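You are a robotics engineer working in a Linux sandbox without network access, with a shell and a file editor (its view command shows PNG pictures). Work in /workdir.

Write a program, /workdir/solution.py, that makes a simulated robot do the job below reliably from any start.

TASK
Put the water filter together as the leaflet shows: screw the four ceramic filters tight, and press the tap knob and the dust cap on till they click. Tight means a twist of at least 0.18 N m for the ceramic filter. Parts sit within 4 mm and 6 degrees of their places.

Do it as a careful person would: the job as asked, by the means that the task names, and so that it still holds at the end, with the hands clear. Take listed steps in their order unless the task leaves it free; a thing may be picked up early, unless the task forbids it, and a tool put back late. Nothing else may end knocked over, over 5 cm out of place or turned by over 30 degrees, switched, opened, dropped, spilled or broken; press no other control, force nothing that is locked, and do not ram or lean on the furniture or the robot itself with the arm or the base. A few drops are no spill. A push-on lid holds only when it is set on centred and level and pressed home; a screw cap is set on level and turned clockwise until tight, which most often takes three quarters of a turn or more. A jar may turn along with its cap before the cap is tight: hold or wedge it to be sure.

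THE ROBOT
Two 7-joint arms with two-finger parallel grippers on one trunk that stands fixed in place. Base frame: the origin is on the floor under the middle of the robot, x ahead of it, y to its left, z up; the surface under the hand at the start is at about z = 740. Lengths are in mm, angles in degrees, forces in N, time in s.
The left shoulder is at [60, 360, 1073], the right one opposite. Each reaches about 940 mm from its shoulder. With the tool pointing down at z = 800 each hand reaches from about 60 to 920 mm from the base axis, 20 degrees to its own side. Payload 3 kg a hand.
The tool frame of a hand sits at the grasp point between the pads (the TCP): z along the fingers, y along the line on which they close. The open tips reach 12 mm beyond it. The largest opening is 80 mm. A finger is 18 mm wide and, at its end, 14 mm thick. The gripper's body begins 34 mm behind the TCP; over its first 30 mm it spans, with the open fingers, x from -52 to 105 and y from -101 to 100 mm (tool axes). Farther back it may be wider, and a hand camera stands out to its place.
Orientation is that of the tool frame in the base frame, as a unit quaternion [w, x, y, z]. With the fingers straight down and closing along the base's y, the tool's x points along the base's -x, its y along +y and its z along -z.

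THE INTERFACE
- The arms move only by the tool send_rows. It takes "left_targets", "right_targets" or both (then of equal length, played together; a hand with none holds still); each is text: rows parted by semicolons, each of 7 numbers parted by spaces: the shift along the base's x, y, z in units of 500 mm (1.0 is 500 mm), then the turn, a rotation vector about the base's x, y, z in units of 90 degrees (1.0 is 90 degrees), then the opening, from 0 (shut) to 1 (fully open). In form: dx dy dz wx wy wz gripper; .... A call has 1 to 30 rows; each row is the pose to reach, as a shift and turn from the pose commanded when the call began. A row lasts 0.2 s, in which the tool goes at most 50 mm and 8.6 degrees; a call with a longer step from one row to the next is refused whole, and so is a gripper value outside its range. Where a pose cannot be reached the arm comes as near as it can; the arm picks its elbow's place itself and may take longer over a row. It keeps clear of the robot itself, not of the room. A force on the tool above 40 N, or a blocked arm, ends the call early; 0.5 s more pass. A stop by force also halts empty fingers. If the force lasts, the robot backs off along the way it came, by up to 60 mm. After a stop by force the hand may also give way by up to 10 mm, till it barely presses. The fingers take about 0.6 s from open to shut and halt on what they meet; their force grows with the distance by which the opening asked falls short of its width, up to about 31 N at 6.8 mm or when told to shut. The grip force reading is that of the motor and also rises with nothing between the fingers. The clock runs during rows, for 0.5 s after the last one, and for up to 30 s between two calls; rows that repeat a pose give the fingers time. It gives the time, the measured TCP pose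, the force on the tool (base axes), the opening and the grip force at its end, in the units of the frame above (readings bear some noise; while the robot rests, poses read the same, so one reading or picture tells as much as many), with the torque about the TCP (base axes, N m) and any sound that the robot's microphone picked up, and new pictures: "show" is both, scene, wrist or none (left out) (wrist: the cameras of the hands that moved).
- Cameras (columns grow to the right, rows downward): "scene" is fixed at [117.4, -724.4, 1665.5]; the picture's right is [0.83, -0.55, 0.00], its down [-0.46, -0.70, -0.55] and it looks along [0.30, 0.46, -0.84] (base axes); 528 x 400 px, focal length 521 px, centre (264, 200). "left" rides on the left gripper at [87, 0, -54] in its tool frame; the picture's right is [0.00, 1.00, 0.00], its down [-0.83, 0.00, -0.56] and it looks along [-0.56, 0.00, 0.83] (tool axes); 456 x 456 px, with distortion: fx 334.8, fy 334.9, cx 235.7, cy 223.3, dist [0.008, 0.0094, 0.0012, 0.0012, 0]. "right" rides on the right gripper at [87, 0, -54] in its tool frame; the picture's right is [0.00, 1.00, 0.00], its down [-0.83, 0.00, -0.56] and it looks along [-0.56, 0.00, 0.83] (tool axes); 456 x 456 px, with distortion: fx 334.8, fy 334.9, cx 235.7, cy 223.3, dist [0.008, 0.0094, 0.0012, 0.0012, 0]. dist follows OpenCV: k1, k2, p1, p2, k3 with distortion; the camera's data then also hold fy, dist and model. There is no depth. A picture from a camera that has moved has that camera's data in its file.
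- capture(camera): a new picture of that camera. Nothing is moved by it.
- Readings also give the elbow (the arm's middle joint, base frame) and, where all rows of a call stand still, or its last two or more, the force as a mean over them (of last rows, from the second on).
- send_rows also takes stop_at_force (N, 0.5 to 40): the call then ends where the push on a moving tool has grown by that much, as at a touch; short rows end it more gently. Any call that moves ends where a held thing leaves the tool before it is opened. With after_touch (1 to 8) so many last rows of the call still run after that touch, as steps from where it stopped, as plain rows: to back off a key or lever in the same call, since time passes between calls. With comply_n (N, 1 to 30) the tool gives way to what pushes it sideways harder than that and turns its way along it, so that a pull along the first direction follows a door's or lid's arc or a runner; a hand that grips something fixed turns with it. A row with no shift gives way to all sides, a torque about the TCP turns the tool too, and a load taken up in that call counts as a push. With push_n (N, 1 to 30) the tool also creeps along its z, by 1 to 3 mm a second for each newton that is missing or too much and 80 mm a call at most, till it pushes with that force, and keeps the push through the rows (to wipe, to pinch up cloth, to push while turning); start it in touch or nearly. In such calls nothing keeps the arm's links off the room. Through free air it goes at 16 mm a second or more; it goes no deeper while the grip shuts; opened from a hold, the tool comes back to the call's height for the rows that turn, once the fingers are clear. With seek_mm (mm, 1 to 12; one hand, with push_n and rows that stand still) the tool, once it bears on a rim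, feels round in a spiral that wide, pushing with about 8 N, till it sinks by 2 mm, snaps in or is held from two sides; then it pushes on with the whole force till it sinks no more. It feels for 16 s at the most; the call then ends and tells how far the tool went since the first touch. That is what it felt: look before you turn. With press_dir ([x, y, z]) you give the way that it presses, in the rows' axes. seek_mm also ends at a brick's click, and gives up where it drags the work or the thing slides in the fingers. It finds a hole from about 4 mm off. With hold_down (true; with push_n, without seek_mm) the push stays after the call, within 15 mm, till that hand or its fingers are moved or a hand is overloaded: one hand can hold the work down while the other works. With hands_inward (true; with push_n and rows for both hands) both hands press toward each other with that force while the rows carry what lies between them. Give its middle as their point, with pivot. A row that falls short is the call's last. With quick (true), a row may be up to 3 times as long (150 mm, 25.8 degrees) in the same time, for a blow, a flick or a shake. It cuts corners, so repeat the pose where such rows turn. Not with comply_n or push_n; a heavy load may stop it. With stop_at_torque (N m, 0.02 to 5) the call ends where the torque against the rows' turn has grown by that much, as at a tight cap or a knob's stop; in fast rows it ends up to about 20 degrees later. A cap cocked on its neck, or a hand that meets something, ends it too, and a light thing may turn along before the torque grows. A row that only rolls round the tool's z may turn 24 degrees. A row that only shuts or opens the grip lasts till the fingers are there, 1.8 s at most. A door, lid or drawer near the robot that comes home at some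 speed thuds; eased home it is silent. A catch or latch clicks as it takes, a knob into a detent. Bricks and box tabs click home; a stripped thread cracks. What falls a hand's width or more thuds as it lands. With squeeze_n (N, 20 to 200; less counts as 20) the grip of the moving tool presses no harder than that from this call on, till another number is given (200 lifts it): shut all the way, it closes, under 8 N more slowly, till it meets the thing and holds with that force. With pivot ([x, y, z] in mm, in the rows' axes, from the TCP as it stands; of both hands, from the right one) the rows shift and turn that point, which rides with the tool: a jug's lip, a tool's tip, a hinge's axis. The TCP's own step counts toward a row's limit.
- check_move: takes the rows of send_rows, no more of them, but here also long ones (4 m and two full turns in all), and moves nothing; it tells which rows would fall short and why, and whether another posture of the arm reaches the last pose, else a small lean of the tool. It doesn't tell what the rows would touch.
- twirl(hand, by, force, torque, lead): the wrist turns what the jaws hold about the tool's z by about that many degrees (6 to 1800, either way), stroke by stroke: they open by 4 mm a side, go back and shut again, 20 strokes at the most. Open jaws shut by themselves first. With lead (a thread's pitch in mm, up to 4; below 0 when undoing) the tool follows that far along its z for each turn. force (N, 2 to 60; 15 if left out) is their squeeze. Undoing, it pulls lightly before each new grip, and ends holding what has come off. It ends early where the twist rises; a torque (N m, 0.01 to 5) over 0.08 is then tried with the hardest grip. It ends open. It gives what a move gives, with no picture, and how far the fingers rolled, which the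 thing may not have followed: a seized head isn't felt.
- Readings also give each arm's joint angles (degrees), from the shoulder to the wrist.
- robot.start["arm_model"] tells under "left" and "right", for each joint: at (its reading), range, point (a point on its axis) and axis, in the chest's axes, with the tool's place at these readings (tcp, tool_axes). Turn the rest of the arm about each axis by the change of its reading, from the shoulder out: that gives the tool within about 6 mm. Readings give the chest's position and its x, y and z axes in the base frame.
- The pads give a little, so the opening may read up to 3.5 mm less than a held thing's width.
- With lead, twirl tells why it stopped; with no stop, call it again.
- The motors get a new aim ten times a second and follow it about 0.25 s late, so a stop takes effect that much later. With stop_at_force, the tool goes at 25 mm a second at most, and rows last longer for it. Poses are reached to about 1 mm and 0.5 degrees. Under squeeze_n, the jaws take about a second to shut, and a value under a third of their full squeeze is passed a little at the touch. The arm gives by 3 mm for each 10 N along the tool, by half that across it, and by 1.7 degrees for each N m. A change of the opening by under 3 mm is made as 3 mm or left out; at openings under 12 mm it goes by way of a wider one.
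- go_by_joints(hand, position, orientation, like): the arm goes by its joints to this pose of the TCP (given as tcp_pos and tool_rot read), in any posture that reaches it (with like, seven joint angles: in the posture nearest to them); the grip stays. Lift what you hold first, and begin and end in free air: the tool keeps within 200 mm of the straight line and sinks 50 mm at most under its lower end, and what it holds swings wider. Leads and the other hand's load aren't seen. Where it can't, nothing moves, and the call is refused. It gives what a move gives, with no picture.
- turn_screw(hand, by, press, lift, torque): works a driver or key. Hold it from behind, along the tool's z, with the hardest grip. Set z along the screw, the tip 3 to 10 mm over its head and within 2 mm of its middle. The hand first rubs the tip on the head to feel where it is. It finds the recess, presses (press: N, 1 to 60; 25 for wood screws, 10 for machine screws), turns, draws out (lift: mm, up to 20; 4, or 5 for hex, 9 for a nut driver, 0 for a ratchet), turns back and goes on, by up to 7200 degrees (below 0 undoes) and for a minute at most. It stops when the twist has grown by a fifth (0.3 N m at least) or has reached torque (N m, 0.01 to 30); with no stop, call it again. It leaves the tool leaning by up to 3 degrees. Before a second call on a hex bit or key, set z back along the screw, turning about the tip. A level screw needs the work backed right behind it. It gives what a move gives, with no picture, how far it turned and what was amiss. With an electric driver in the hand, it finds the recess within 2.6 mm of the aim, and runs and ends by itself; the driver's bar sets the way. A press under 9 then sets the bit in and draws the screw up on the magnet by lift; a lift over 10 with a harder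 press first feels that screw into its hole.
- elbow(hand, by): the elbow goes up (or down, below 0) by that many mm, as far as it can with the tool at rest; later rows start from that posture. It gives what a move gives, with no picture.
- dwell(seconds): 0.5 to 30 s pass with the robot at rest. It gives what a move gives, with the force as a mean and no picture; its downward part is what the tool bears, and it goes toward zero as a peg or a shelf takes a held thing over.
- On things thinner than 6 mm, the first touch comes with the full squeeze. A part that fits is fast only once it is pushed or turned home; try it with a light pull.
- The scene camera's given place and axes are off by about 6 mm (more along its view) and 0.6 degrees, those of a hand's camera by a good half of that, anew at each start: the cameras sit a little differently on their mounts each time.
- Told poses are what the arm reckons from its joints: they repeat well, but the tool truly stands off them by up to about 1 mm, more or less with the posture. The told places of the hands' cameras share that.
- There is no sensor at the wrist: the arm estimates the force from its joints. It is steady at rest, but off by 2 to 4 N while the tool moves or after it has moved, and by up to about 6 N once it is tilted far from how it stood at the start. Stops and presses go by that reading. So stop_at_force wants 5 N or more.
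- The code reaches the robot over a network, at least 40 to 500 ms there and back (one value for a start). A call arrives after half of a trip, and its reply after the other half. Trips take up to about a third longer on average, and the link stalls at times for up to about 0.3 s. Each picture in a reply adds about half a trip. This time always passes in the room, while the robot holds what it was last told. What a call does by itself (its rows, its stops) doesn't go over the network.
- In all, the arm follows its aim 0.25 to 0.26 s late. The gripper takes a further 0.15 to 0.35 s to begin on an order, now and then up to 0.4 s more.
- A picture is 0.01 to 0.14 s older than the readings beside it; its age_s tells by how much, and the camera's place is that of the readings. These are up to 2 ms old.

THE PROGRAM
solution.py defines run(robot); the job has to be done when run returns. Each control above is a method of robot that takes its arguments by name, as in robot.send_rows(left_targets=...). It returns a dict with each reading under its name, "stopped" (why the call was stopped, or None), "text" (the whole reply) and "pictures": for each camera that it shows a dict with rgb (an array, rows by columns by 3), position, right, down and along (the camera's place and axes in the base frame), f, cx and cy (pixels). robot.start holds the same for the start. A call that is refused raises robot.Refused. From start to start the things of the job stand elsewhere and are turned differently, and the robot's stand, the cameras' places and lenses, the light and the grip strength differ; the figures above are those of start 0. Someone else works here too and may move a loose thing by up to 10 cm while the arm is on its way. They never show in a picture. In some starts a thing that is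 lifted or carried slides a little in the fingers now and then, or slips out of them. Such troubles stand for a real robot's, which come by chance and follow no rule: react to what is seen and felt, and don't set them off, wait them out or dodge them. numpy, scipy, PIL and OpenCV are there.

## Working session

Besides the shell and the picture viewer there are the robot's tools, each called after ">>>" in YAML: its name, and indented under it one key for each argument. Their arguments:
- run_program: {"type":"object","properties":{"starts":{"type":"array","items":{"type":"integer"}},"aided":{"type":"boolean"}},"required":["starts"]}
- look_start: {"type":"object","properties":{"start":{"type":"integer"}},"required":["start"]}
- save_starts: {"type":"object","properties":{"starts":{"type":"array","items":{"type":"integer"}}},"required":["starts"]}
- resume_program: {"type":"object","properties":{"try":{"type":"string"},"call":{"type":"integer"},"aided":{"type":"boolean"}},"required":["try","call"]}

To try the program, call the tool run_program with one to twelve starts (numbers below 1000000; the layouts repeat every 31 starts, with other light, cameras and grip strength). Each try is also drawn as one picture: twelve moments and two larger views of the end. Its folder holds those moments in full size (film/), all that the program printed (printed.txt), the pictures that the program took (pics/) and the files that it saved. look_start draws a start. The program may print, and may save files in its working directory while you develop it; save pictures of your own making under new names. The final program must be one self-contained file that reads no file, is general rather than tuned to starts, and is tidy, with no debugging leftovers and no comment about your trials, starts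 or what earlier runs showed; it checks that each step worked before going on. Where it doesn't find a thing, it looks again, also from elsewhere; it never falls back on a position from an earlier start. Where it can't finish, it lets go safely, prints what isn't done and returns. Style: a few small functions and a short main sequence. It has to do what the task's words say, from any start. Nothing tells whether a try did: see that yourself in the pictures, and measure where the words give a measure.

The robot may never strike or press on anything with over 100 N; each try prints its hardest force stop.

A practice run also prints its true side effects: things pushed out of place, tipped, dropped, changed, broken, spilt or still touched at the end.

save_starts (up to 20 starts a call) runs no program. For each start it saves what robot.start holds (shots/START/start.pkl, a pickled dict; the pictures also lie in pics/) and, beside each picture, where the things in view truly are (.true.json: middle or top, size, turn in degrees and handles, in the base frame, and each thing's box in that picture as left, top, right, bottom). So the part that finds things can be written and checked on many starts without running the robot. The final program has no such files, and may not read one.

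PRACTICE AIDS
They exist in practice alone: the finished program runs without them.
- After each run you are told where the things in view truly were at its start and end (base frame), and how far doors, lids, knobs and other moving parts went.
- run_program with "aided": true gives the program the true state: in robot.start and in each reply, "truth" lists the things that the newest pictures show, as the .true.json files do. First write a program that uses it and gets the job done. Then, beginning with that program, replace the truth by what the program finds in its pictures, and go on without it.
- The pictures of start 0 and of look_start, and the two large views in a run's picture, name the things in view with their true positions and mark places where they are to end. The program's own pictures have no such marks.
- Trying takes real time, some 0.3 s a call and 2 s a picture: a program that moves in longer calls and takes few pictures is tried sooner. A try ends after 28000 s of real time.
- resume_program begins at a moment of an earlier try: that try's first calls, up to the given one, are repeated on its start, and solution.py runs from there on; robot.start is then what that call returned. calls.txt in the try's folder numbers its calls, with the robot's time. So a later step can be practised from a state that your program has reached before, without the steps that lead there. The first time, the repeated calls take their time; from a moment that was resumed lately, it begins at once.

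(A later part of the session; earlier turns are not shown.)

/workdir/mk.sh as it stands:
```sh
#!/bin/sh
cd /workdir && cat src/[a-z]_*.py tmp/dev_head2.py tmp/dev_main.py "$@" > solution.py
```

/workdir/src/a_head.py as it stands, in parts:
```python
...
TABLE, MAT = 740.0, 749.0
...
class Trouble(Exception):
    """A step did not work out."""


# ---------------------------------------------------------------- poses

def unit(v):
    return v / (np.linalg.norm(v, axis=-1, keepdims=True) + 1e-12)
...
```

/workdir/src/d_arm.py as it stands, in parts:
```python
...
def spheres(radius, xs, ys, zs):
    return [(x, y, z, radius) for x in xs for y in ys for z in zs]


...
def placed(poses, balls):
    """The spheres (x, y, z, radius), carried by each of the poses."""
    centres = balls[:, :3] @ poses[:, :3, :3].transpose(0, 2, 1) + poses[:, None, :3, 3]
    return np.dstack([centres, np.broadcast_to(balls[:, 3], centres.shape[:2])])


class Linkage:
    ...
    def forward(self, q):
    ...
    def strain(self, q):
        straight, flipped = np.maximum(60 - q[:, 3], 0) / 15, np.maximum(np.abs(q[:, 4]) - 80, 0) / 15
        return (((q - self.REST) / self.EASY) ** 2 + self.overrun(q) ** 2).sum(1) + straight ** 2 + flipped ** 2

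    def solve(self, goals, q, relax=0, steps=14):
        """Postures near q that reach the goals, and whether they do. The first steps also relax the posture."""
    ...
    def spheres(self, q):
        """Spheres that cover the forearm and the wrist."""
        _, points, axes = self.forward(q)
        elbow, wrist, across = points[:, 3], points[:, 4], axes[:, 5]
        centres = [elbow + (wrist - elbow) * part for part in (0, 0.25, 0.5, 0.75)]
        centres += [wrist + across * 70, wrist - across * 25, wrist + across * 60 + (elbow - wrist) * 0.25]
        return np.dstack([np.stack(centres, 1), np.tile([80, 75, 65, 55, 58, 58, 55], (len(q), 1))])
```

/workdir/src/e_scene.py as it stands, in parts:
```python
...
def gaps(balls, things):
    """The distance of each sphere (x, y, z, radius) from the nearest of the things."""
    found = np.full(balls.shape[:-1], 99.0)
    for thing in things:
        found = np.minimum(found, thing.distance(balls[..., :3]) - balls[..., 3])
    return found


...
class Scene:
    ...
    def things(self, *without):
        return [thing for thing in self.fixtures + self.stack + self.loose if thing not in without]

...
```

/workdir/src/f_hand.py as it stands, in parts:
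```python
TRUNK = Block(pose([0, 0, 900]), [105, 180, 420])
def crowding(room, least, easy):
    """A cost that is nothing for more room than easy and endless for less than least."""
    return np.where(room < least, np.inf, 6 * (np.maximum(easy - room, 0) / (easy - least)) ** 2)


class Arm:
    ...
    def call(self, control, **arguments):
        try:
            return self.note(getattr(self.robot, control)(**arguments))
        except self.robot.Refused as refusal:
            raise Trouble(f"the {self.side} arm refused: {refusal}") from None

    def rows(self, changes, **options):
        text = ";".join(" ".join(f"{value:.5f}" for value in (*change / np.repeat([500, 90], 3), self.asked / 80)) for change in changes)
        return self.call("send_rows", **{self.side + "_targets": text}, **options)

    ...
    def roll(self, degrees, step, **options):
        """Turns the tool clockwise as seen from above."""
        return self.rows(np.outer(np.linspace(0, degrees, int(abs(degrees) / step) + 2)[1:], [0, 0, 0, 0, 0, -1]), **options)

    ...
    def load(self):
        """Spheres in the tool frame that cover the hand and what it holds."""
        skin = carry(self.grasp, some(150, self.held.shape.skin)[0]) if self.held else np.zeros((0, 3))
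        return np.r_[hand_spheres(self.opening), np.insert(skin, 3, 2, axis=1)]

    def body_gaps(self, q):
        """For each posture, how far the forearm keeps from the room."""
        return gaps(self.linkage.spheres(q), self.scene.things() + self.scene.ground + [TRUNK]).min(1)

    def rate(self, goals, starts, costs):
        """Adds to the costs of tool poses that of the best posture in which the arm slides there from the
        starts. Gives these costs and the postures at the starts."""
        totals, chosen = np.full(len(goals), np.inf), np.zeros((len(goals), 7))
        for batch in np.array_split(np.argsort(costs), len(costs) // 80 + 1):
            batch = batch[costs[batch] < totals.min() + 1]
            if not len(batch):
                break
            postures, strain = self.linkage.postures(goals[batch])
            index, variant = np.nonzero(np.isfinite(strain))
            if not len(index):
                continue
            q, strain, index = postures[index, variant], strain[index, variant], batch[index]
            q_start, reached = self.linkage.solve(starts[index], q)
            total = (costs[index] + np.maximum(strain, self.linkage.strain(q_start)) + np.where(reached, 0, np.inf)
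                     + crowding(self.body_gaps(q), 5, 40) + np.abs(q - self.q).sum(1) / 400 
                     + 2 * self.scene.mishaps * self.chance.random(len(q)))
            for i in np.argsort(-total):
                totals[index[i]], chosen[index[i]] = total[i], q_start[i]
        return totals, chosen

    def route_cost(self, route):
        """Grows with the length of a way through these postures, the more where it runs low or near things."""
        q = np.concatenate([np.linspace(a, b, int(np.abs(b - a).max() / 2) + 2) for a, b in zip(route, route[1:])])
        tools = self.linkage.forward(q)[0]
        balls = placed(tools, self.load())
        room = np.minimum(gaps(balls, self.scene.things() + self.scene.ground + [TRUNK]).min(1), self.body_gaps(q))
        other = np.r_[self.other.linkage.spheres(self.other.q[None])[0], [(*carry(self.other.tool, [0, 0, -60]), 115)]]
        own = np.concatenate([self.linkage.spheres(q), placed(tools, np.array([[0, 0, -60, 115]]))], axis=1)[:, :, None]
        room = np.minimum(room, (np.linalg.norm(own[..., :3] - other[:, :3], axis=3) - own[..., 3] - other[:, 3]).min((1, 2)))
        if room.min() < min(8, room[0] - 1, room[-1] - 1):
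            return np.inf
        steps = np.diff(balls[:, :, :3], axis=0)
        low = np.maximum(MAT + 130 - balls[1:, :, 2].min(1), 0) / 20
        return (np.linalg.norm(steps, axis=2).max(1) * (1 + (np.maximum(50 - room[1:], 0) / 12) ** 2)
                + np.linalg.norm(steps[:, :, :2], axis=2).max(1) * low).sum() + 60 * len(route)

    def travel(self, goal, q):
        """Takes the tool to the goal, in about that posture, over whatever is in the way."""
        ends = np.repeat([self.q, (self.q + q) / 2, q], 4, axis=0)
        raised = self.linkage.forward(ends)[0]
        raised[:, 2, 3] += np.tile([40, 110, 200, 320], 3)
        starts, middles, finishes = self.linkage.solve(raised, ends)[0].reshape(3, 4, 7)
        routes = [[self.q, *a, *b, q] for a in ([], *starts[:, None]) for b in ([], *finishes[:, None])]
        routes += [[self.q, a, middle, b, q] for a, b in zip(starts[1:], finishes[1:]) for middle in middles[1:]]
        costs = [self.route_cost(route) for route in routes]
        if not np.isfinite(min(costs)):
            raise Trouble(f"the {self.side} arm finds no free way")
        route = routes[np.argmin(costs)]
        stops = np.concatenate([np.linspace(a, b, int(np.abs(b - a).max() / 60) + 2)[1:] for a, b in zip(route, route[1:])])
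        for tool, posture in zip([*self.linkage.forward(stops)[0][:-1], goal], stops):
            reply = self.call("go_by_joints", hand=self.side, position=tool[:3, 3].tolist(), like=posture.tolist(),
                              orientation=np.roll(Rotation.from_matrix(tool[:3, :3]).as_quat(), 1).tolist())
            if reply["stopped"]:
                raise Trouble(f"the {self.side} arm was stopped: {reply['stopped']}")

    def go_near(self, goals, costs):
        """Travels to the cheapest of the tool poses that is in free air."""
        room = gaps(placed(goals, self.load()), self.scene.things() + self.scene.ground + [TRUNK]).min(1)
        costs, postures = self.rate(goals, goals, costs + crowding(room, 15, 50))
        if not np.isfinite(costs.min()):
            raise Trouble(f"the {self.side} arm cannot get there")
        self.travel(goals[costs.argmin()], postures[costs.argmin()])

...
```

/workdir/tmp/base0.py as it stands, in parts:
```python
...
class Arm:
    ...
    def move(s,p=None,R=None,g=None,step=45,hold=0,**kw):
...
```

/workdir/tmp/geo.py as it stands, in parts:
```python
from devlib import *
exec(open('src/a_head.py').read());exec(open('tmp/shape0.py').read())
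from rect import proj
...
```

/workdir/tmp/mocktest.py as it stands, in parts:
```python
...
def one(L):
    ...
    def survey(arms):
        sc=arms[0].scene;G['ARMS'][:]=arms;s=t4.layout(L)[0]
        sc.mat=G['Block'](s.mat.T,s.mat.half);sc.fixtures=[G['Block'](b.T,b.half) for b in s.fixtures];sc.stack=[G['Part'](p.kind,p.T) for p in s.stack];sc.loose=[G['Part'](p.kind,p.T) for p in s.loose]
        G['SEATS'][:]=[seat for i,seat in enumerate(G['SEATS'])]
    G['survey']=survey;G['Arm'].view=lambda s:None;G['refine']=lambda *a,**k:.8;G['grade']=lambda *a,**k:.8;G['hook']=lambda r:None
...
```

```bash
cd /workdir && export OMP_NUM_THREADS=1 OPENBLAS_NUM_THREADS=1 && python3 - <<'E'
def sub(f,a,b):
    s=open(f).read();assert s.count(a)==1,(f,a,s.count(a));open(f,'w').write(s.replace(a,b))
s=open('src/f_hand.py').read()
a,b=s.index('    def route_cost'),s.index('    def go_near')
s=s[:a]+'''    def route_cost(self, route):
        """Grows with the length of a way through these postures, the more where it runs low or near things."""
        q = np.concatenate([np.linspace(a, b, int(np.abs(b - a).max() / 2) + 2) for a, b in zip(route, route[1:])])
        balls = np.concatenate([placed(self.linkage.forward(q)[0], self.load()), self.linkage.spheres(q)], axis=1)
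        room = gaps(balls, self.scene.things() + self.scene.ground).min(1)
        if room.min() < min(8, room[0] - 1, room[-1] - 1):
            return np.inf
        room = np.minimum(room, self.own_gaps(q) + 10)
        steps = np.diff(balls[:, :, :3], axis=0)
        low = np.maximum(MAT + 130 - balls[1:, :, 2].min(1), 0) / 20
        return (np.linalg.norm(steps, axis=2).max(1) * (1 + (np.maximum(50 - room[1:], 0) / 12) ** 2)
                + np.linalg.norm(steps[:, :, :2], axis=2).max(1) * low).sum() + 60 * len(route)

    def routes(self, q, scatter):
        """Ways to the posture q: straight, or raised at the start, the middle and the end, scattered by so many degrees."""
        ends = np.repeat([self.q, (self.q + q) / 2, q], 4, axis=0)
        raised = self.linkage.forward(ends)[0]
        raised[:, 2, 3] += np.tile([40, 110, 200, 320], 3)
        starts, middles, finishes = self.linkage.solve(raised, ends + scatter * self.chance.normal(size=ends.shape))[0].reshape(3, 4, 7)
        routes = [[self.q, *a, *b, q] for a in ([], *starts[:, None]) for b in ([], *finishes[:, None])]
        return routes + [[self.q, a, middle, b, q] for a, b in zip(starts, finishes) for middle in middles[1:]]

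    def travel(self, goal, q):
        """Takes the tool to the goal, in about that posture, over whatever is in the way."""
        for attempt in range(6):
            routes = self.routes(q, 6 * attempt)
            costs = [self.route_cost(route) * (1 + attempt * self.chance.random()) for route in routes]
            if np.isfinite(min(costs)):
                with contextlib.suppress(Refusal):
                    return self.follow(routes[np.argmin(costs)], goal)
        raise Trouble(f"the {self.side} arm finds no free way")

    def follow(self, route, goal):
        stops = np.concatenate([np.linspace(a, b, int(np.abs(b - a).max() / 60) + 2)[1:] for a, b in zip(route, route[1:])])
        for tool, posture in zip([*self.linkage.forward(stops)[0][:-1], goal], stops):
            reply = self.call("go_by_joints", hand=self.side, position=tool[:3, 3].tolist(), like=posture.tolist(),
                              orientation=np.roll(Rotation.from_matrix(tool[:3, :3]).as_quat(), 1).tolist())
            if reply["stopped"]:
                raise Trouble(f"the {self.side} arm was stopped: {reply['stopped']}")

'''+s[b:]
a,b=s.index('    def body_gaps'),s.index('    def rate')
s=s[:a]+'''    def bulk(self, q):
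        """For each posture, spheres that roughly cover the forearm and the hand."""
        return np.concatenate([self.linkage.spheres(q), placed(self.linkage.forward(q)[0], np.array([[0, 0, -60, 115]]))], axis=1)

    def own_gaps(self, q):
        """For each posture, about how far the arm keeps from the trunk and from the other arm."""
        own, other = self.bulk(q), self.other.bulk(self.other.q[None])[0]
        apart = np.linalg.norm(own[:, :, None, :3] - other[:, :3], axis=3) - own[:, :, None, 3] - other[:, 3]
        return np.minimum(apart.min((1, 2)), gaps(own[:, :-1], [TRUNK]).min(1))

'''+s[b:]
open('src/f_hand.py','w').write(s)
sub('src/f_hand.py','''            total = (costs[index] + np.maximum(strain, self.linkage.strain(q_start)) + np.where(reached, 0, np.inf)
                     + crowding(self.body_gaps(q), 5, 40) + np.abs(q - self.q).sum(1) / 400 
                     + 2 * self.scene.mishaps * self.chance.random(len(q)))''','''            room = gaps(self.linkage.spheres(q), self.scene.things() + self.scene.ground + [TRUNK]).min(1)
            total = (costs[index] + np.maximum(strain, self.linkage.strain(q_start)) + np.where(reached, 0, np.inf)
                     + crowding(room, 5, 40) + np.abs(q - self.q).sum(1) / 400 + 2 * self.scene.mishaps * self.chance.random(len(q)))''')
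sub('src/f_hand.py','raise Trouble(f"the {self.side} arm refused','raise Refusal(f"the {self.side} arm refused')
sub('src/a_head.py','''    """A step did not work out."""
''','''    """A step did not work out."""


class Refusal(Trouble):
    """The robot would not make a move."""
''')
s=open('tmp/mocktest.py').read()
s=s.replace("G['SEATS'][:]=[seat for i,seat in enumerate(G['SEATS'])]","""n=lambda k,P:sum(p.kind==k for p in P)
        G['SEATS'][:]=[seat for i,seat in enumerate(G['SEATS']) if n(seat.kind,G['SEATS'][:i+1])<=n(seat.kind,sc.loose) and (seat.base=='tank' or n(seat.base,sc.loose))]
        if len(G['SEATS'])<17: print('only',len(G['SEATS']))""")
open('tmp/mocktest.py','w').write(s)
E
./mk.sh; python3 tmp/mocktest.py 3; grep -E "plan|put" /tmp/mk/3/log.txt | tail -12
```

```text
only 15
The water filter is put together.
layout 3 330 calls 57 s
  39 plan filter [ 452. -248.  768.] 6.06 4.48 right 64.0 [  15.    9.   14.  143.  -40.   47. -188.]
  40 put 2.26 False [ 520. -230.  749.] [ -4.  39.   4. 106.  35.  91.  24.]
  43 plan filter [ 520. -230.  789.] 1.68 1.0 right 0.0 [ 13.   3.   3. 141.  -0.  36.   1.]
  43 put 0.51 True [560.  50. 901.] [36. 17.  4. 96. -1. 67. -5.]
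  46 plan clear [662. 423. 798.] 1.38 0.74 left 0.0 [  3.  16.  -2. 120.   1.  44. -17.]
  47 put 0.3 True [590.  20. 893.] [ 34.   8.   6. 105.  -1.  66. -20.]
  49 plan lid [419. 303. 762.] 3.3 3.11 left 0.0 [  4.  -5.   5. 163.   1.  22. -25.]
  50 put 0.48 True [589.  20. 984.] [ 24.  15.   9. 102.  -3.  64. -26.]
  52 plan cup [360. 141. 762.] 2.9 2.51 left 12.0 [ 23.   2.  14. 150.  -5.  40.  -8.]
  53 put 0.65 True [589.  20. 997.] [ 26.  15.  11.  99. -16.  68. -77.]
  55 plan plug [458. 590. 758.] 1.58 1.24 left 0.0 [-16.   7. -14. 145.   4.  28. -66.]
  56 put 0.6 True [ 590.   20. 1001.] [ 28.  14.   5.  98.  -1.  68. -71.]
```

>>> run_program:
  starts: [34]
  aided: true

```text
start 34: the program ran to its end; ended at 1070 s after 649 calls; force stops 2, the hardest at 44 N; side effects: none; picture: runs/016_start34/film.png
truly, at the start (base frame, mm): steel filter tank middle [572.0, 20.0, 819.0], turned -90.0 degrees; black cartridge middle [416.0, 42.0, 789.0], turned 162.0 degrees; beige cartridge middle [415.0, -475.0, 780.0], turned -58.0 degrees; blue filter plate middle [645.0, 197.0, 769.0], turned -95.0 degrees; red rubber washer middle [348.0, -398.0, 752.0], turned 80.0 degrees; red rubber washer middle [601.0, -367.0, 753.0], turned 133.0 degrees; red rubber washer middle [532.0, -502.0, 744.0], turned 39.0 degrees; red rubber washer middle [513.0, -421.0, 753.0], turned -136.0 degrees; clear upper tank middle [662.0, 423.0, 798.0], turned -17.0 degrees; blue filter lid middle [419.0, 303.0, 762.0], turned 162.0 degrees; white filler cup middle [360.0, 141.0, 762.0], turned 56.0 degrees; yellow felt plug middle [458.0, 590.0, 757.0], turned 87.0 degrees; red tap knob middle [653.0, -167.0, 762.0], turned 25.0 degrees; ceramic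 filter middle [452.0, -248.0, 767.0], turned 163.0 degrees; ceramic filter middle [513.0, -265.0, 767.0], turned 89.0 degrees; ceramic filter middle [611.0, -302.0, 767.0], turned 123.0 degrees
truly, at the end (base frame, mm): steel filter tank middle [572.0, 19.0, 819.0], turned -89.0 degrees; blue filter plate middle [589.0, 18.0, 902.0], turned -91.0 degrees; red rubber washer middle [580.0, 251.0, 753.0], turned 60.0 degrees; red rubber washer middle [559.0, -12.0, 897.0], turned 148.0 degrees; clear upper tank middle [662.0, 423.0, 798.0], turned -17.0 degrees; blue filter lid middle [419.0, 303.0, 762.0], turned 162.0 degrees; white filler cup middle [360.0, 141.0, 762.0], turned 56.0 degrees; yellow felt plug middle [458.0, 590.0, 757.0], turned 87.0 degrees; red tap knob middle [491.0, 18.0, 832.0], turned -149.0 degrees; ceramic filter middle [453.0, -248.0, 767.0], turned 163.0 degrees; ceramic filter middle [513.0, -264.0, 767.0], turned 89.0 degrees; ceramic filter middle [610.0, -300.0, 768.0], turned 123.0 degrees; ceramic filter middle [492.0, -344.0, 768.0], turned 145.0 degrees; black dust cap middle [406.0, -83.0, 759.0], turned 56.0 degrees
Trouble: the black does not go into its seat
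Trouble: the plate is not where it was
Trouble: the plate is not where it was
Trouble: the plate is not where it was
Trouble: the washer slipped
Trouble: no grip brings the washer to its seat
Trouble: the washer is not in the hand as it should be
Trouble: the washer slipped
Trouble: no grip brings the washer to its seat
Not done: the knob is not fast; too much trouble with one step; not mounted: washer, filter, filter, filter, filter, clear, lid, cup, plug, cap
```

```bash
cd /workdir && cat runs/016_start34/log.txt | tail -n +3 | sed 's/stopped in row //; s/ (right hand)//; s/ (left hand)//; s/send_rows//; s/the force on the tool changed by as much as was asked; the comm[a-z ]*/F/' | cut -c1-200 | head -150
```

```text
   0 == ('knob', 'tank', (98, 0, 64)) call 0
   3 plan knob [ 653. -167.  762.] 9.29 5.89 left 64.0 [ 54.  52.  -7.  77. -27.  46.  88.]
v0   5 look knob 0.73 0.38 [ 0.5  1.  -0.1 -0.   0.5  2.4]
v1   5 look knob 0.69 0.44 [-0.9 -0.3  0.2  0.2 -0.5 -0. ]
   5 gripped 24.9 25.6
v2   5 grasp knob 0.27 [ 1.3  0.1  0.1 -0.   0.  -0. ] opening 24.9
   5 put 3.85 True [491.  20. 812.] [ 44.  23.  11. 127. -83.  69. -33.]
v3   7 grasp knob 0.49 [-1.3 -0.7  3.2  0.7  2.7  0.1] opening 24.9
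   7 base tank 0.69 [ 1.3  0.5  0.  -0.  -0.   0. ]
v4   8 grasp knob 0.56 [-0.6  0.1 -0.4 -0.   0.  -0. ] opening 24.9
   8 base tank 0.63 [-0.3 -0.1  0.   0.   0.  -0.7]
   8   call 22  {'stop_at_force': 10} | 14: F[] [-1.4, 2.9, 2.3] [486.3  17.4 846.7]
   8 down [ 0.4 -0.8  1.7 -0.  -0.4 -0.2] 2.3
   8   call 25  {'stop_at_force': 32} | 9: the force on the tool passed its limit at 42 N (the readings are  [] [-3.3, 1.6, 2.0] [486.4  16.5 846.6]
   8   call 26  {'stop_at_force': 36} | 11: the force on the tool passed its limit at 44 N (the readings are [] [-3.5, 2.1, 3.7] [486.6  16.2 846.4]
   8 == ('beige', 'tank', (0, 32, 50)) call 28
   9 plan beige [ 415. -475.  780.] 4.08 2.53 right 12.0 [ -5.  -3. -13. 149.  -1.  46.   0.]
v5  11 look beige 0.65 0.65 [ 0.2  0.   0.   0.  -0.  -0. ]
v6  11 look beige 0.67 0.65 [-0.1 -0.   0.  -0.  -0.  -0.1]
  11 gripped 17.5 18
v7  12 grasp beige 0.74 [-0.1  1.6  2.9 -0.8 -1.5 -0. ] opening 17.5
  12 put 1.12 True [590. -11. 798.] [34. 29. -1. 89.  1. 76.  5.]
v8  13 grasp beige 0.74 [ 0.  -0.9  0.1  0.2 -0.1  0. ] opening 17.5
  13 base tank 0.68 [ 0.6 -0.9 -0.  -0.  -0.   0.6]
v9  14 grasp beige 0.71 [-0.5  0.5 -0.3 -0.   0.1  0. ] opening 17.5
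  14 base tank 0.51 [ 0.1  0.6  0.  -0.  -0.   0. ]
  14 down [-0.5  0.   0.1 -0.1  0.   0.2] 3.0
v10v11  15 inspect beige 0.67 [-1.1 -0.9  0.  -0.  -0.  -0. ]
  15 == ('black', 'tank', (0, -32, 50)) call 55
  16 plan black [417.  43. 789.] 1.98 1.04 left 0.0 [ 26.   3.  15. 141.  -1.  35. -11.]
v12  17 look black 0.69 0.68 [-1.3 -1.1  0.  -0.  -0.   0. ]
v13  18 look black 0.59 0.49 [ 0.1  0.2  0.  -0.   0.   0. ]
  18 gripped 17.3 18
v14  18 grasp black 0.66 [ 1.5  0.3 -2.4 -0.6  0.5  0. ] opening 17.3
  18 put 1.16 True [591.  53. 798.] [ 22.  17.   8. 111.  -2.  52.  -7.]
v15  19 grasp black 0.52 [ 2.  -0.2  1.4  0.9  3.   0. ] opening 17.3
  19 base tank 0.59 [-1.5 -0.1 -0.   0.  -0.   0.4]
v16  20 grasp black 0.58 [-2.1  0.1 -2.7 -0.5 -2.7  0. ] opening 17.3
  20 base tank 0.34 [-0.1  0.   0.   0.   0.  -0.1]
  20   call 75  {'stop_at_force': 10} | 13: F[] [-0.9, -0.1, -0.5] [589.5  51.9 876.1]
  20 down [ 0.2 -0.5  9.  -0.  -0.1 -0.1] -0.5
  20   call 78  {'stop_at_force': 10} | 6: F[] [-0.6, 1.8, -1.4] [589.6  51.8 876. ]
  20 down [ 0.2 -0.4  8.9  0.1 -0.   0.3] -1.4
  20   call 81  {'stop_at_force': 10} | 7: F[] [0.3, 1.2, -0.4] [591.1  51.8 876.1]
  20 down [ 1.8 -0.7  9.  -0.1 -0.  -0.2] -0.4
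  20   call 84  {'stop_at_force': 10} | 7: F[] [0.5, 0.0, -0.1] [590.1  53.4 875.9]
  20 down [ 0.8  1.2  8.8  0.1 -0.1  0.3] -0.1
  20   call 87  {'stop_at_force': 10} | 7: F[] [1.1, -0.5, 1.5] [589.   53.1 876. ]
  20 down [-0.3  0.9  8.9  0.1 -0.1 -0.2] 1.5
  20   call 90  {'stop_at_force': 10} | 8: F[] [0.6, -0.9, -0.3] [589.3  51.8 876. ]
  20 down [ 0.1 -0.7  8.9 -0.1 -0.1  0.3] -0.3
  20   call 93  {'stop_at_force': 10} | 6: F[] [0.3, 2.0, -1.1] [589.  51. 876.]
  20 down [-0.3 -1.4  8.9 -0.  -0.1 -0.1] -1.1
  20   call 96  {'stop_at_force': 10} | 6: F[] [-0.2, 1.3, 1.2] [590.6  50.8 876.1]
  20 down [ 0.9 -1.9  9.  -0.3  0.3 -0.1] 1.2
  20   call 99  {'stop_at_force': 10} | 6: F[] [-1.6, -0.3, 1.0] [591.9  52.3 876. ]
  20 down [ 2.3 -0.1  8.9 -0.   0.2 -0.1] 1.0
  20   call 102  {'stop_at_force': 10} | 7: F[] [-3.1, -1.1, -0.1] [591.9  53.3 876.2]
  20 down [ 2.3  0.9  9.1 -0.   0.2 -0.2] -0.1
  20   call 105  {'stop_at_force': 10} | 7: F[] [1.0, -4.2, -1.7] [590.7  54.9 876.3]
  20 down [ 1.4  2.2  9.2 -0.3 -0.1 -0.2] -1.7
  20   call 108  {'stop_at_force': 10} | 7: F[] [0.6, 0.0, -0.6] [588.9  54.3 876.4]
  20 down [-0.2  2.5  9.3  0.4 -0.2 -0.1] -0.6
  20   call 111  {'stop_at_force': 10} | 6: F[] [-0.7, 0.1, -0.7] [587.6  53.5 876.4]
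  20 down [-1.7  1.3  9.3  0.1 -0.1  0. ] -0.7
  20   call 114  {'stop_at_force': 10} | 6: F[] [0.6, 3.5, -0.7] [587.9  52.2 876.5]
  20 down [-1.1 -0.4  9.4 -0.2 -0.4  0.3] -0.7
  20   call 117  {'stop_at_force': 10} | 6: F[] [-1.3, 2.5, -1.8] [588.7  50.  876.2]
  20 down [-0.6 -2.4  9.1 -0.  -0.1  0.4] -1.8
  20   call 120  {'stop_at_force': 10} | 6: F[] [-0.4, 0.1, 1.6] [590.2  48.8 876.3]
  20 down [ 0.7 -4.2  9.2 -0.5  0.1 -0.1] 1.6
  20   call 123  {'stop_at_force': 10} | 6: F[] [-1.3, 1.3, 1.9] [591.8  50.3 876.4]
  20 down [ 2.6 -2.1  9.3 -0.  -0.2 -0.1] 1.9
  20 TROUBLE the black does not go into its seat
v17  21 grasp black 0.45 [ 2.9 -0.2 -1.2 -0.   2.9 -0. ] opening 17.3
  21   call 131  {'stop_at_force': 8} | 13: F[] [-3.4, 0.3, 0.4] [480.9 151.  826. ]
  21 down [ 0.3  1.2  8.9  0.4  0.3 -0. ]
v18v19v20  24 == ('black', 'tank', (0, -32, 50)) call 139
  26 plan black [480. 150. 789.] 2.05 1.13 left 0.0 [ 31.   2.  -4. 143.   0.  35. -40.]
v21  27 look black 0.71 0.71 [-0.3 -0.1  0.  -0.   0.  -0. ]
v22  27 look black 0.64 0.52 [ 0.2  0.1  0.  -0.   0.  -0. ]
  27 gripped 17.3 18
v23  28 grasp black 0.62 [-0.3 -1.  -0.7  0.4 -1.5  0. ] opening 17.3
  28 put 0.97 True [589.  53. 798.] [ 38.  17.  -8. 109.   1.  54. -37.]
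v24  29 grasp black 0.72 [-0.2  0.3 -0.1 -0.1  0.  -0. ] opening 17.3
  29 base tank 0.64 [-1.  -0.7 -0.   0.  -0.   0.6]
v25  30 grasp black 0.66 [ 0.2 -0.4  0.1  0.   0.  -0. ] opening 17.3
  30 base tank 0.38 [-0.3  0.4  0.   0.   0.   0.1]
  30 down [ 0.6 -0.3  2.3 -0.2 -0.6  0.1] 6.2
v26v27  31 inspect black 0.66 [0.3 0.5 1.6 0.  0.1 0.1]
  31 == ('plate', 'tank', (0, 0, 133)) call 164
  32 plan plate [644. 197. 769.] 0.85 0.53 left 0.0 [ 21.  26.  -6. 115.   4.  39. -38.]
v28v29  33 base tank 0.62 [ 0.3 -0.4 -0.   0.   0.  -0.3]
v30  34 look plate 0.72 0.72 [ 0.6  0.6 -0.4  0.   0.  -0. ]
v31  36 look plate 0.63 0.63 [-0.   0.3 -0.1 -0.  -0.   0.1]
  36 gripped 13.7 13.8
v32  37 grasp plate 0.62 [-0.3 -0.5  0.7  0.1 -0.1  0.3] opening 13.7
  37 put 0.38 True [588.  20. 881.] [ 32.  21.   1. 108.  -0.  52. -12.]
v33  38 grasp plate 0.62 [ 0.3 -0.1 -0.1  0.  -0.1  0. ] opening 13.7
v34  39 grasp plate 0.61 [-0.1  0.4 -0.3 -0.1 -0.1  0.1] opening 13.7
  39 down [ 0.2 -1.   0.1 -0.1 -0.2 -0.2] 2.4
v35v36  41 inspect plate 0.68 [-0.1 -1.5  0.2 -0.   0.  -0.1]
  41 == ('washer', 'plate', (30, 30, 11)) call 192
  42 plan washer [ 533. -502.  744.] 2.9 1.37 right 0.0 [ -5.  15. -11. 139.   6.  27.  -7.]
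v37  44 look washer 0.79 0.78 [-0.3 -0.1  0.1 -0.   0.  -0. ]
v38  44 look washer 0.84 0.46 [ 0.   0.1 -0.   0.  -0.   0. ]
  44 gripped 28.1 29.8
v39  44 grasp washer 0.69 [-1.1  0.3  1.   0.9 -1.1  0. ] opening 28.1
  44 put 0.87 True [618.  50. 892.] [ 35.  32.   1.  89.   0.  60. -11.]
v40  46 grasp washer 0.65 [ 0.3 -0.4  0.   0.   0.   0. ] opening 28.1
  46 base plate 0.58 [ 0.7 -1.6 -0.  -0.   0.  -0.4]
v41  47 grasp washer 0.63 [-0.1 -0.2 -0.   0.   0.   0. ] opening 28.1
  47 base plate 0.59 [ 0.3  0.1  0.   0.  -0.   0. ]
  47 down [ 0.6  0.  -0.9 -0.  -0.3 -0.2] 2.9
v42v43  47 inspect washer 0.85 [ 1.  -1.3 -0.  -0.   0.   0. ]
  47 == ('washer', 'plate', (-30, 30, 11)) call 217
  48 plan washer [ 514. -421.  751.] 3.73 2.74 right 0.0 [  1.  10.  -8. 145.   6.  25.   3.]
v44  48 look washer 0.81 0.81 [-0.9  0.3  2.1 -1.1  0.   0. ]
v45  48 look washer 0.82 0.47 [-0.1  0.   0.  -0.   0.   0. ]
  48 gripped 28.1 29.8
v46  49 grasp washer 0.69 [-1.7  0.3  2.8 -0.1 -0.8 -0. ] opening 28.1
  49 put 0.7 True [559.  48. 892.] [ 35.  23.   5. 103.  -3.  54. -48.]
v47  50 grasp washer 0.77 [ 0.5 -0.5  0.1  0.   0.   0. ] opening 27.6
  50 base plate 0.68 [ 0.7 -0.2  0.   0.   0.  -1.8]
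v48  50 grasp washer 0.71 [ 0.1 -0.3  0.2  0.   0.   0. ] opening 27.6
  50 base plate 0.64 [ 0.1 -0.2 -0.  -0.   0.  -0. ]
  50 down [ 0.4  0.2  0.5 -0.  -0.4 -0.3] 2.3
v49v50  50 inspect washer 0.85 [-0.  -0.8 -0.1  0.  -0.   0. ]
  50 == ('washer', 'plate', (-30, -30, 11)) call 241
  52 plan washer [ 602. -367.  751.] 3.37 3.11 right 0.0 [ -5.  20.   4. 128.  -3.  33. -68.]
v51  53 look washer 0.8 0.79 [-1.1 -0.1  1.8  0.1 -0.6 -0. ]
v52  53 look washer 0.86 0.62 [-0.   0.1  0.  -0.   0.   0. ]
  53 gripped 28.3 29.8
v53  53 grasp washer 0.74 [-0.7 -0.5  0.3  0.   0.  -0. ] opening 28.3
  53 put 0.39 True [560. -11. 892.] [ 31.  17.   4. 113.  -2.  50. -47.]
v54  54 grasp washer 0.78 [-0.1  0.2 -0.  -0.  -0.1 -0. ] opening 28.3
  54 base plate 0.64 [-0.1  0.   0.  -0.  -0.   0.4]
v55  54 grasp washer 0.76 [-0.9 -0.3  1.2 -0.2 -0.8  0. ] opening 28.3
  54 base plate 0.61 [ 0.1 -0.5 -0.  -0.   0.  -0.3]
  54 down [ 0.2  0.2 -1.1 -0.2 -0.1  0.2] 1.1
v56v57  55 inspect washer 0.86 [-0.2 -0.8 -0.   0.  -0.   0. ]
  55 == ('washer', 'plate', (30, -30, 11)) call 265
  56 plan washer [ 347. -398.  749.] 13.98 11.22 left 24.0 [ 55.  55.  20.  75. -27.  41. -69.]
v58  58 look washer 0.84 0.44 [ 0.1 -0.5  3.1  0.3 -8.5  0. ]
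v59  58 look washer 0.83 0.37 [ 0.2  0.1 -0.  -0.1  0.1 -0. ]
  58 gripped 28.3 29.8
v60  58 grasp washer 0.75 [-1.6 -0.4  0.7  2.3 -4.9 -0.2] opening 28.3
  58 put 2.68 True [620. -13. 892.] [  21.   33.   10.   87.   13.   69. -127.]
v61  59 grasp washer 0.8 [ 1.1 -0.   0.4  0.   0.1 -0. ] opening 28.3
  59 base plate 0.59 [-0.9  0.2  0.  -0.   0.   0.6]
```

```bash
cd /workdir; ls; wc -l src/*.py; cat mk.sh; sed -n 150,400p runs/016_start34/log.txt | cut -c1-220
```

```text
mk.sh
pics
runs
shots
solution.py
src
start0
tmp
   70 src/a_head.py
  185 src/b_parts.py
  226 src/c_vision.py
   79 src/d_arm.py
  192 src/e_scene.py
  174 src/f_hand.py
   52 src/g_survey.py
  134 src/h_moves.py
  247 src/i_steps.py
 1359 total
#!/bin/sh
cd /workdir && cat src/[a-z]_*.py tmp/dev_head2.py tmp/dev_main.py "$@" > solution.py
  58 put 2.68 True [620. -13. 892.] [  21.   33.   10.   87.   13.   69. -127.]
v61  59 grasp washer 0.8 [ 1.1 -0.   0.4  0.   0.1 -0. ] opening 28.3
  59 base plate 0.59 [-0.9  0.2  0.  -0.   0.   0.6]
v62  59 grasp washer 0.82 [-0.5 -0.1  0.2  0.   0.1 -0. ] opening 28.3
  59 base plate 0.24 [-0.1  0.3  0.  -0.  -0.   1. ]
  59 TROUBLE the plate is not where it was
v63  60 grasp washer 0.83 [ 0.2  0.1  0.1  0.   0.  -0. ] opening 28.3
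  60   call 288 send_rows {'stop_at_force': 8} | stopped in row 14 (left hand): the force on the tool changed by as much as was asked; the comma [] [-1.7, -0.7, 1.9] [584.2 212.3 764.6]
  60 down [ 0.3 -0.2 -0.3  0.1  0.2 -0.1]
v64v65v66  63 == ('washer', 'plate', (30, -30, 11)) call 303
  64 plan washer [583. 209. 753.] 3.02 1.34 left 0.0 [ 10.  20.   6. 128.  -4.  32. -26.]
v67  65 look washer 0.85 0.84 [-2.9  1.5  0.   0.   0.   0. ]
v68  65 look washer 0.84 0.39 [-0.1 -0.1  0.   0.   0.   0. ]
  65 gripped 28.3 29.8
v69  66 grasp washer 0.73 [-0.8 -0.1 -0.2  0.  -0.1  0. ] opening 28.3
  66 put 1.13 True [619. -12. 892.] [ 34.  28.  -1.  97.   0.  56. -41.]
v70  67 grasp washer 0.69 [ 0.1 -0.3  0.1  0.  -0.   0. ] opening 28.3
  67 base plate 0.29 [-0.1  0.7  0.  -0.  -0.   0.5]
v71  67 grasp washer 0.71 [-0.2 -0.1  0.   0.  -0.   0. ] opening 28.3
  67 base plate 0.2 [-0.2 -0.  -0.   0.   0.  -0.2]
  67 TROUBLE the plate is not where it was
v72  69 grasp washer 0.74 [-0.7  0.1  0.1  0.   0.  -0. ] opening 28.3
  69 down [ 0.   0.5 -1.2  0.1 -0.   0.1]
v73v74v75  72 == ('washer', 'plate', (30, -30, 11)) call 340
  75 plan washer [583. 209. 753.] 4.17 1.37 left 0.0 [  8.  20.   8. 129.  -5.  32. -48.]
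v76  76 look washer 0.84 0.83 [-2.8  1.5  0.   0.   0.   0. ]
v77  77 look washer 0.81 0.48 [-0.   0.2 -0.  -0.  -0.   0. ]
  77 gripped 28.1 29.8
v78  77 grasp washer 0.66 [-2.2 -0.8  0.6 -0.3 -0.3 -0. ] opening 28.1
  77 put 2.32 True [617. -10. 891.] [ 20.  28.  15.  97.  -8.  56. -14.]
v79  78 grasp washer 0.69 [ 0.8  0.4  0.2 -0.   0.  -0. ] opening 28.1
  78 base plate 0.25 [ 0.9 -2.6 -0.  -0.  -0.   2.6]
v80  79 grasp washer 0.67 [-2.6 -0.1  0.8 -0.  -7.5  0. ] opening 28.1
  79 base plate 0.0 [ 0.1 -0.1 -0.   0.   0.   0. ]
  79 TROUBLE the plate is not where it was
  80   REFUSED go_by_joints [-2.0, 8.0, 16.0, 116.0, 5.0, 60.0, 48.0] -> [-5.0, 6.0, 15.0, 120.0, 7.0, 58.0, 59.0] [598.0, 249.0, 1014.0] the washer slipped
  80 TROUBLE the washer slipped
v81v82v83v84v85v86v87v88v89v90v91v92v93  97 == ('washer', 'plate', (30, -30, 11)) call 398
 100 plan washer [608. 214. 753.] 13.98 3.98 left 0.0 [ -6.  24.  20. 123. -14.  35. -52.]
v94 101 look washer 0.83 0.84 [ 0.5  0.7  0.   0.   0.  -0. ]
v95 101 look washer 0.76 0.45 [ 0.1  0.3  0.   0.   0.  -0. ]
 101 gripped 27.7 29.8
v96 101 grasp washer 0.73 [-1.4 -0.5  1.3  0.1 -0.6  0. ] opening 27.7
 102 put 9.73 False [580. 250. 749.] [ 25.  24. -12. 130.   9.  27. -41.]
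v97 102 grasp washer 0.81 [ 0.1  0.5 -0.1 -0.1 -0.1 -0. ] opening 27.7
 102 down [ 1.  -0.2 -1.2 -0.2 -0.1 -0. ]
 105 plan washer [580. 250. 753.] 12.88 1.09 left 0.0 [ 30.  19. -18. 131.  11.  31. -71.]
v98 105 look washer 0.83 0.82 [-0.2  0.8  0.   0.   0.   0. ]
v99 105 look washer 0.74 0.24 [ 0.4 -0.3  0.1 -0.5 -0.2  0. ]
 105 gripped 28.3 29.8
v100 106 grasp washer 0.77 [-1.3 -0.4  1.5 -0.2 -0.2 -0. ] opening 28.3
 106 put 9.56 False [580. 250. 749.] [ 28.  24. -15. 130.  13.  27. -73.]
v101 107 grasp washer 0.78 [ 0.3 -0.2  0.3  0.   0.1  0. ] opening 28.3
 107 down [-0.1  0.5 -1.9 -0.1 -0.1  0.1]
 109 plan washer [580. 250. 753.] 13.08 0.94 left 0.0 [ 19.  18.  -7. 131.   4.  31. -51.]
v102 110 look washer 0.84 0.83 [-0.7  1.9  0.   0.   0.  -0. ]
v103 110 look washer 0.8 0.45 [ 0.1  0.2 -0.  -0.  -0.  -0. ]
 110 gripped 28.1 29.8
v104 110 grasp washer 0.68 [-2.4 -0.7  1.7  0.1 -0.7  0. ] opening 28.1
 111 put 10.01 False [580. 250. 749.] [ 15.  23.  -3. 131.   1.  26. -79.]
v105 112 grasp washer 0.71 [-0.6  0.2 -0.1 -0.  -0.  -0. ] opening 28.1
 112 down [ 0.  -0.7 -2.  -0.   0.1 -0.3]
 115 plan washer [580. 250. 753.] 13.43 1.27 left 0.0 [ 25.  19. -13. 131.   8.  31. -54.]
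v106 116 look washer 0.86 0.86 [-0.5  1.1  0.   0.   0.   0. ]
v107 116 look washer 0.77 0.58 [ 0.1  0.4  0.   0.   0.  -0. ]
 116 gripped 27.9 29.8
v108 116 grasp washer 0.67 [-1.7 -0.4  1.4  0.2 -0.4  0. ] opening 27.9
 116 put 9.88 False [580. 250. 749.] [ -2.  24.  12. 130. -12.  26. -69.]
v109 117 grasp washer 0.69 [-0.3 -0.1  0.1  0.   0.   0. ] opening 27.9
 117 down [-0.5  0.1 -2.1 -0.5 -0.  -0. ]
 117 TROUBLE no grip brings the washer to its seat
v110v111v112v113v114v115v116v117v118v119v120v121v122 135 == ('washer', 'plate', (30, -30, 11)) call 490
 138 plan washer [579. 251. 753.] 13.79 1.98 left 0.0 [   9.   18.    2.  131.   -1.   31. -132.]
v123 139 look washer 0.85 0.84 [ 0.3  0.5  0.   0.  -0.   0. ]
v124 139 look washer 0.86 0.47 [ 0.1 -0.2  0.   0.  -0.  -0. ]
 139   call 501 send_rows {} | stopped in row 3 (left hand): the held thing left the tool; the commanded pose is now the measu [] [-0.1, 2.5, 1.6] [579.1 251.3 762.7]
 139 gripped 24.9 29.8
v125 139 grasp washer 0.5 [-1.1 -0.3  1.7  0.2 -0.5  0. ] opening 24.7
 139 TROUBLE the washer is not in the hand as it should be
v126v127v128v129v130v131v132v133v134v135v136v137v138 156 == ('washer', 'plate', (30, -30, 11)) call 540
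 159 plan washer [578. 252. 753.] 12.86 1.62 left 0.0 [ -1.  18.  12. 132.  -7.  31. -25.]
v139 160 look washer 0.85 0.85 [-0.   0.6 -0.   0.  -0.  -0. ]
v140 160 look washer 0.79 0.53 [0.2 0.4 0.  0.  0.  0. ]
 160 gripped 28.1 29.8
v141 160 grasp washer 0.76 [-0.8 -0.3  0.2  0.   0.1  0. ] opening 28.1
 161 put 10.38 False [660. 250. 749.] [  -2.   34.   12.  113.  -12.   34. -114.]
 162   REFUSED go_by_joints [-6.0, 16.0, 17.0, 123.0, -6.0, 42.0, -68.0] -> [-4.0, 16.0, 15.0, 122.0, -6.0, 42.0, -72.0] [620.0, 250.0, 920.0] the washer slipped
 162 TROUBLE the washer slipped
v142v143v144v145v146v147v148v149v150v151v152v153v154 180 == ('washer', 'plate', (30, -30, 11)) call 584
 182 plan washer [617. 249. 753.] 13.67 2.21 left 0.0 [  0.  23.  11. 123.  -7.  34. -25.]
v155 183 look washer 0.85 0.83 [-0.6  0.5  0.   0.   0.   0. ]
v156 183 look washer 0.89 0.63 [ 0.2  0.   0.   0.   0.  -0. ]
 183 gripped 28.3 29.8
v157 184 grasp washer 0.74 [-1.6 -0.6  1.7  1.1 -0.8  0. ] opening 28.3
 184 put 10.23 False [580. 250. 749.] [ 30.  24. -17. 131.  13.  26. -68.]
v158 185 grasp washer 0.8 [-0.7 -0.2 -0.2  0.  -0.   0. ] opening 28.3
 185 down [ 0.5 -0.3 -1.5  0.1 -0.4  0.1]
 188 plan washer [580. 250. 753.] 13.02 1.59 left 0.0 [ 30.  19. -18. 131.  11.  31. -71.]
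v159 188 look washer 0.84 0.83 [ 0.1  1.2  0.   0.  -0.  -0. ]
v160 189 look washer 0.75 0.6 [-0.3  0.3  0.   0.  -0.   0. ]
 189 gripped 28.1 29.8
v161 189 grasp washer 0.75 [-0.7 -0.4  1.2 -0.2 -0.8 -0. ] opening 28.1
 189 put 9.89 False [580. 250. 749.] [  1.  24.  10. 130.  -9.  27. -26.]
v162 190 grasp washer 0.8 [ 0.4  0.3  0.  -0.  -0.  -0. ] opening 28.1
 190 down [ 0.1 -0.1 -1.8  0.1 -0.1 -0.2]
 193 plan washer [580. 250. 753.] 12.95 1.26 left 0.0 [  7.  18.   5. 131.  -3.  31. -31.]
v163 194 look washer 0.85 0.84 [-1.1  1.   0.   0.   0.   0. ]
v164 194 look washer 0.87 0.41 [-0.  -0.1  0.  -0.   0.  -0. ]
 194 gripped 27.7 29.8
v165 194 grasp washer 0.72 [-0.4 -0.5  0.  -0.  -0.   0. ] opening 27.7
 194 put 10.04 False [580. 250. 749.] [ 19.  24.  -7. 131.   6.  26. -38.]
v166 195 grasp washer 0.75 [-0.6 -0.2 -0.2 -0.  -0.1  0. ] opening 27.7
 195 down [ 0.1 -0.7 -1.1 -0.  -0.1  0.3]
 198 plan washer [580. 250. 753.] 14.08 1.42 left 0.0 [ 24.  19. -12. 131.   7.  31. -68.]
v167 199 look washer 0.83 0.82 [-0.5  0.7  0.   0.   0.   0. ]
v168 199 look washer 0.86 0.53 [-0.1 -0.   0.   0.   0.   0. ]
 199 gripped 27.9 29.8
v169 200 grasp washer 0.71 [-2.2 -0.5  2.1 -0.4 -0.8 -0. ] opening 27.9
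 200 put 9.53 False [580. 250. 749.] [ -7.  25.  17. 130. -17.  28. -51.]
v170 201 grasp washer 0.77 [-0.2 -0.1 -0.2 -0.  -0.1  0. ] opening 27.9
 201 down [-0.1  0.2 -1.5 -0.1  0.2 -0. ]
 201 TROUBLE no grip brings the washer to its seat
 202 end 647
```

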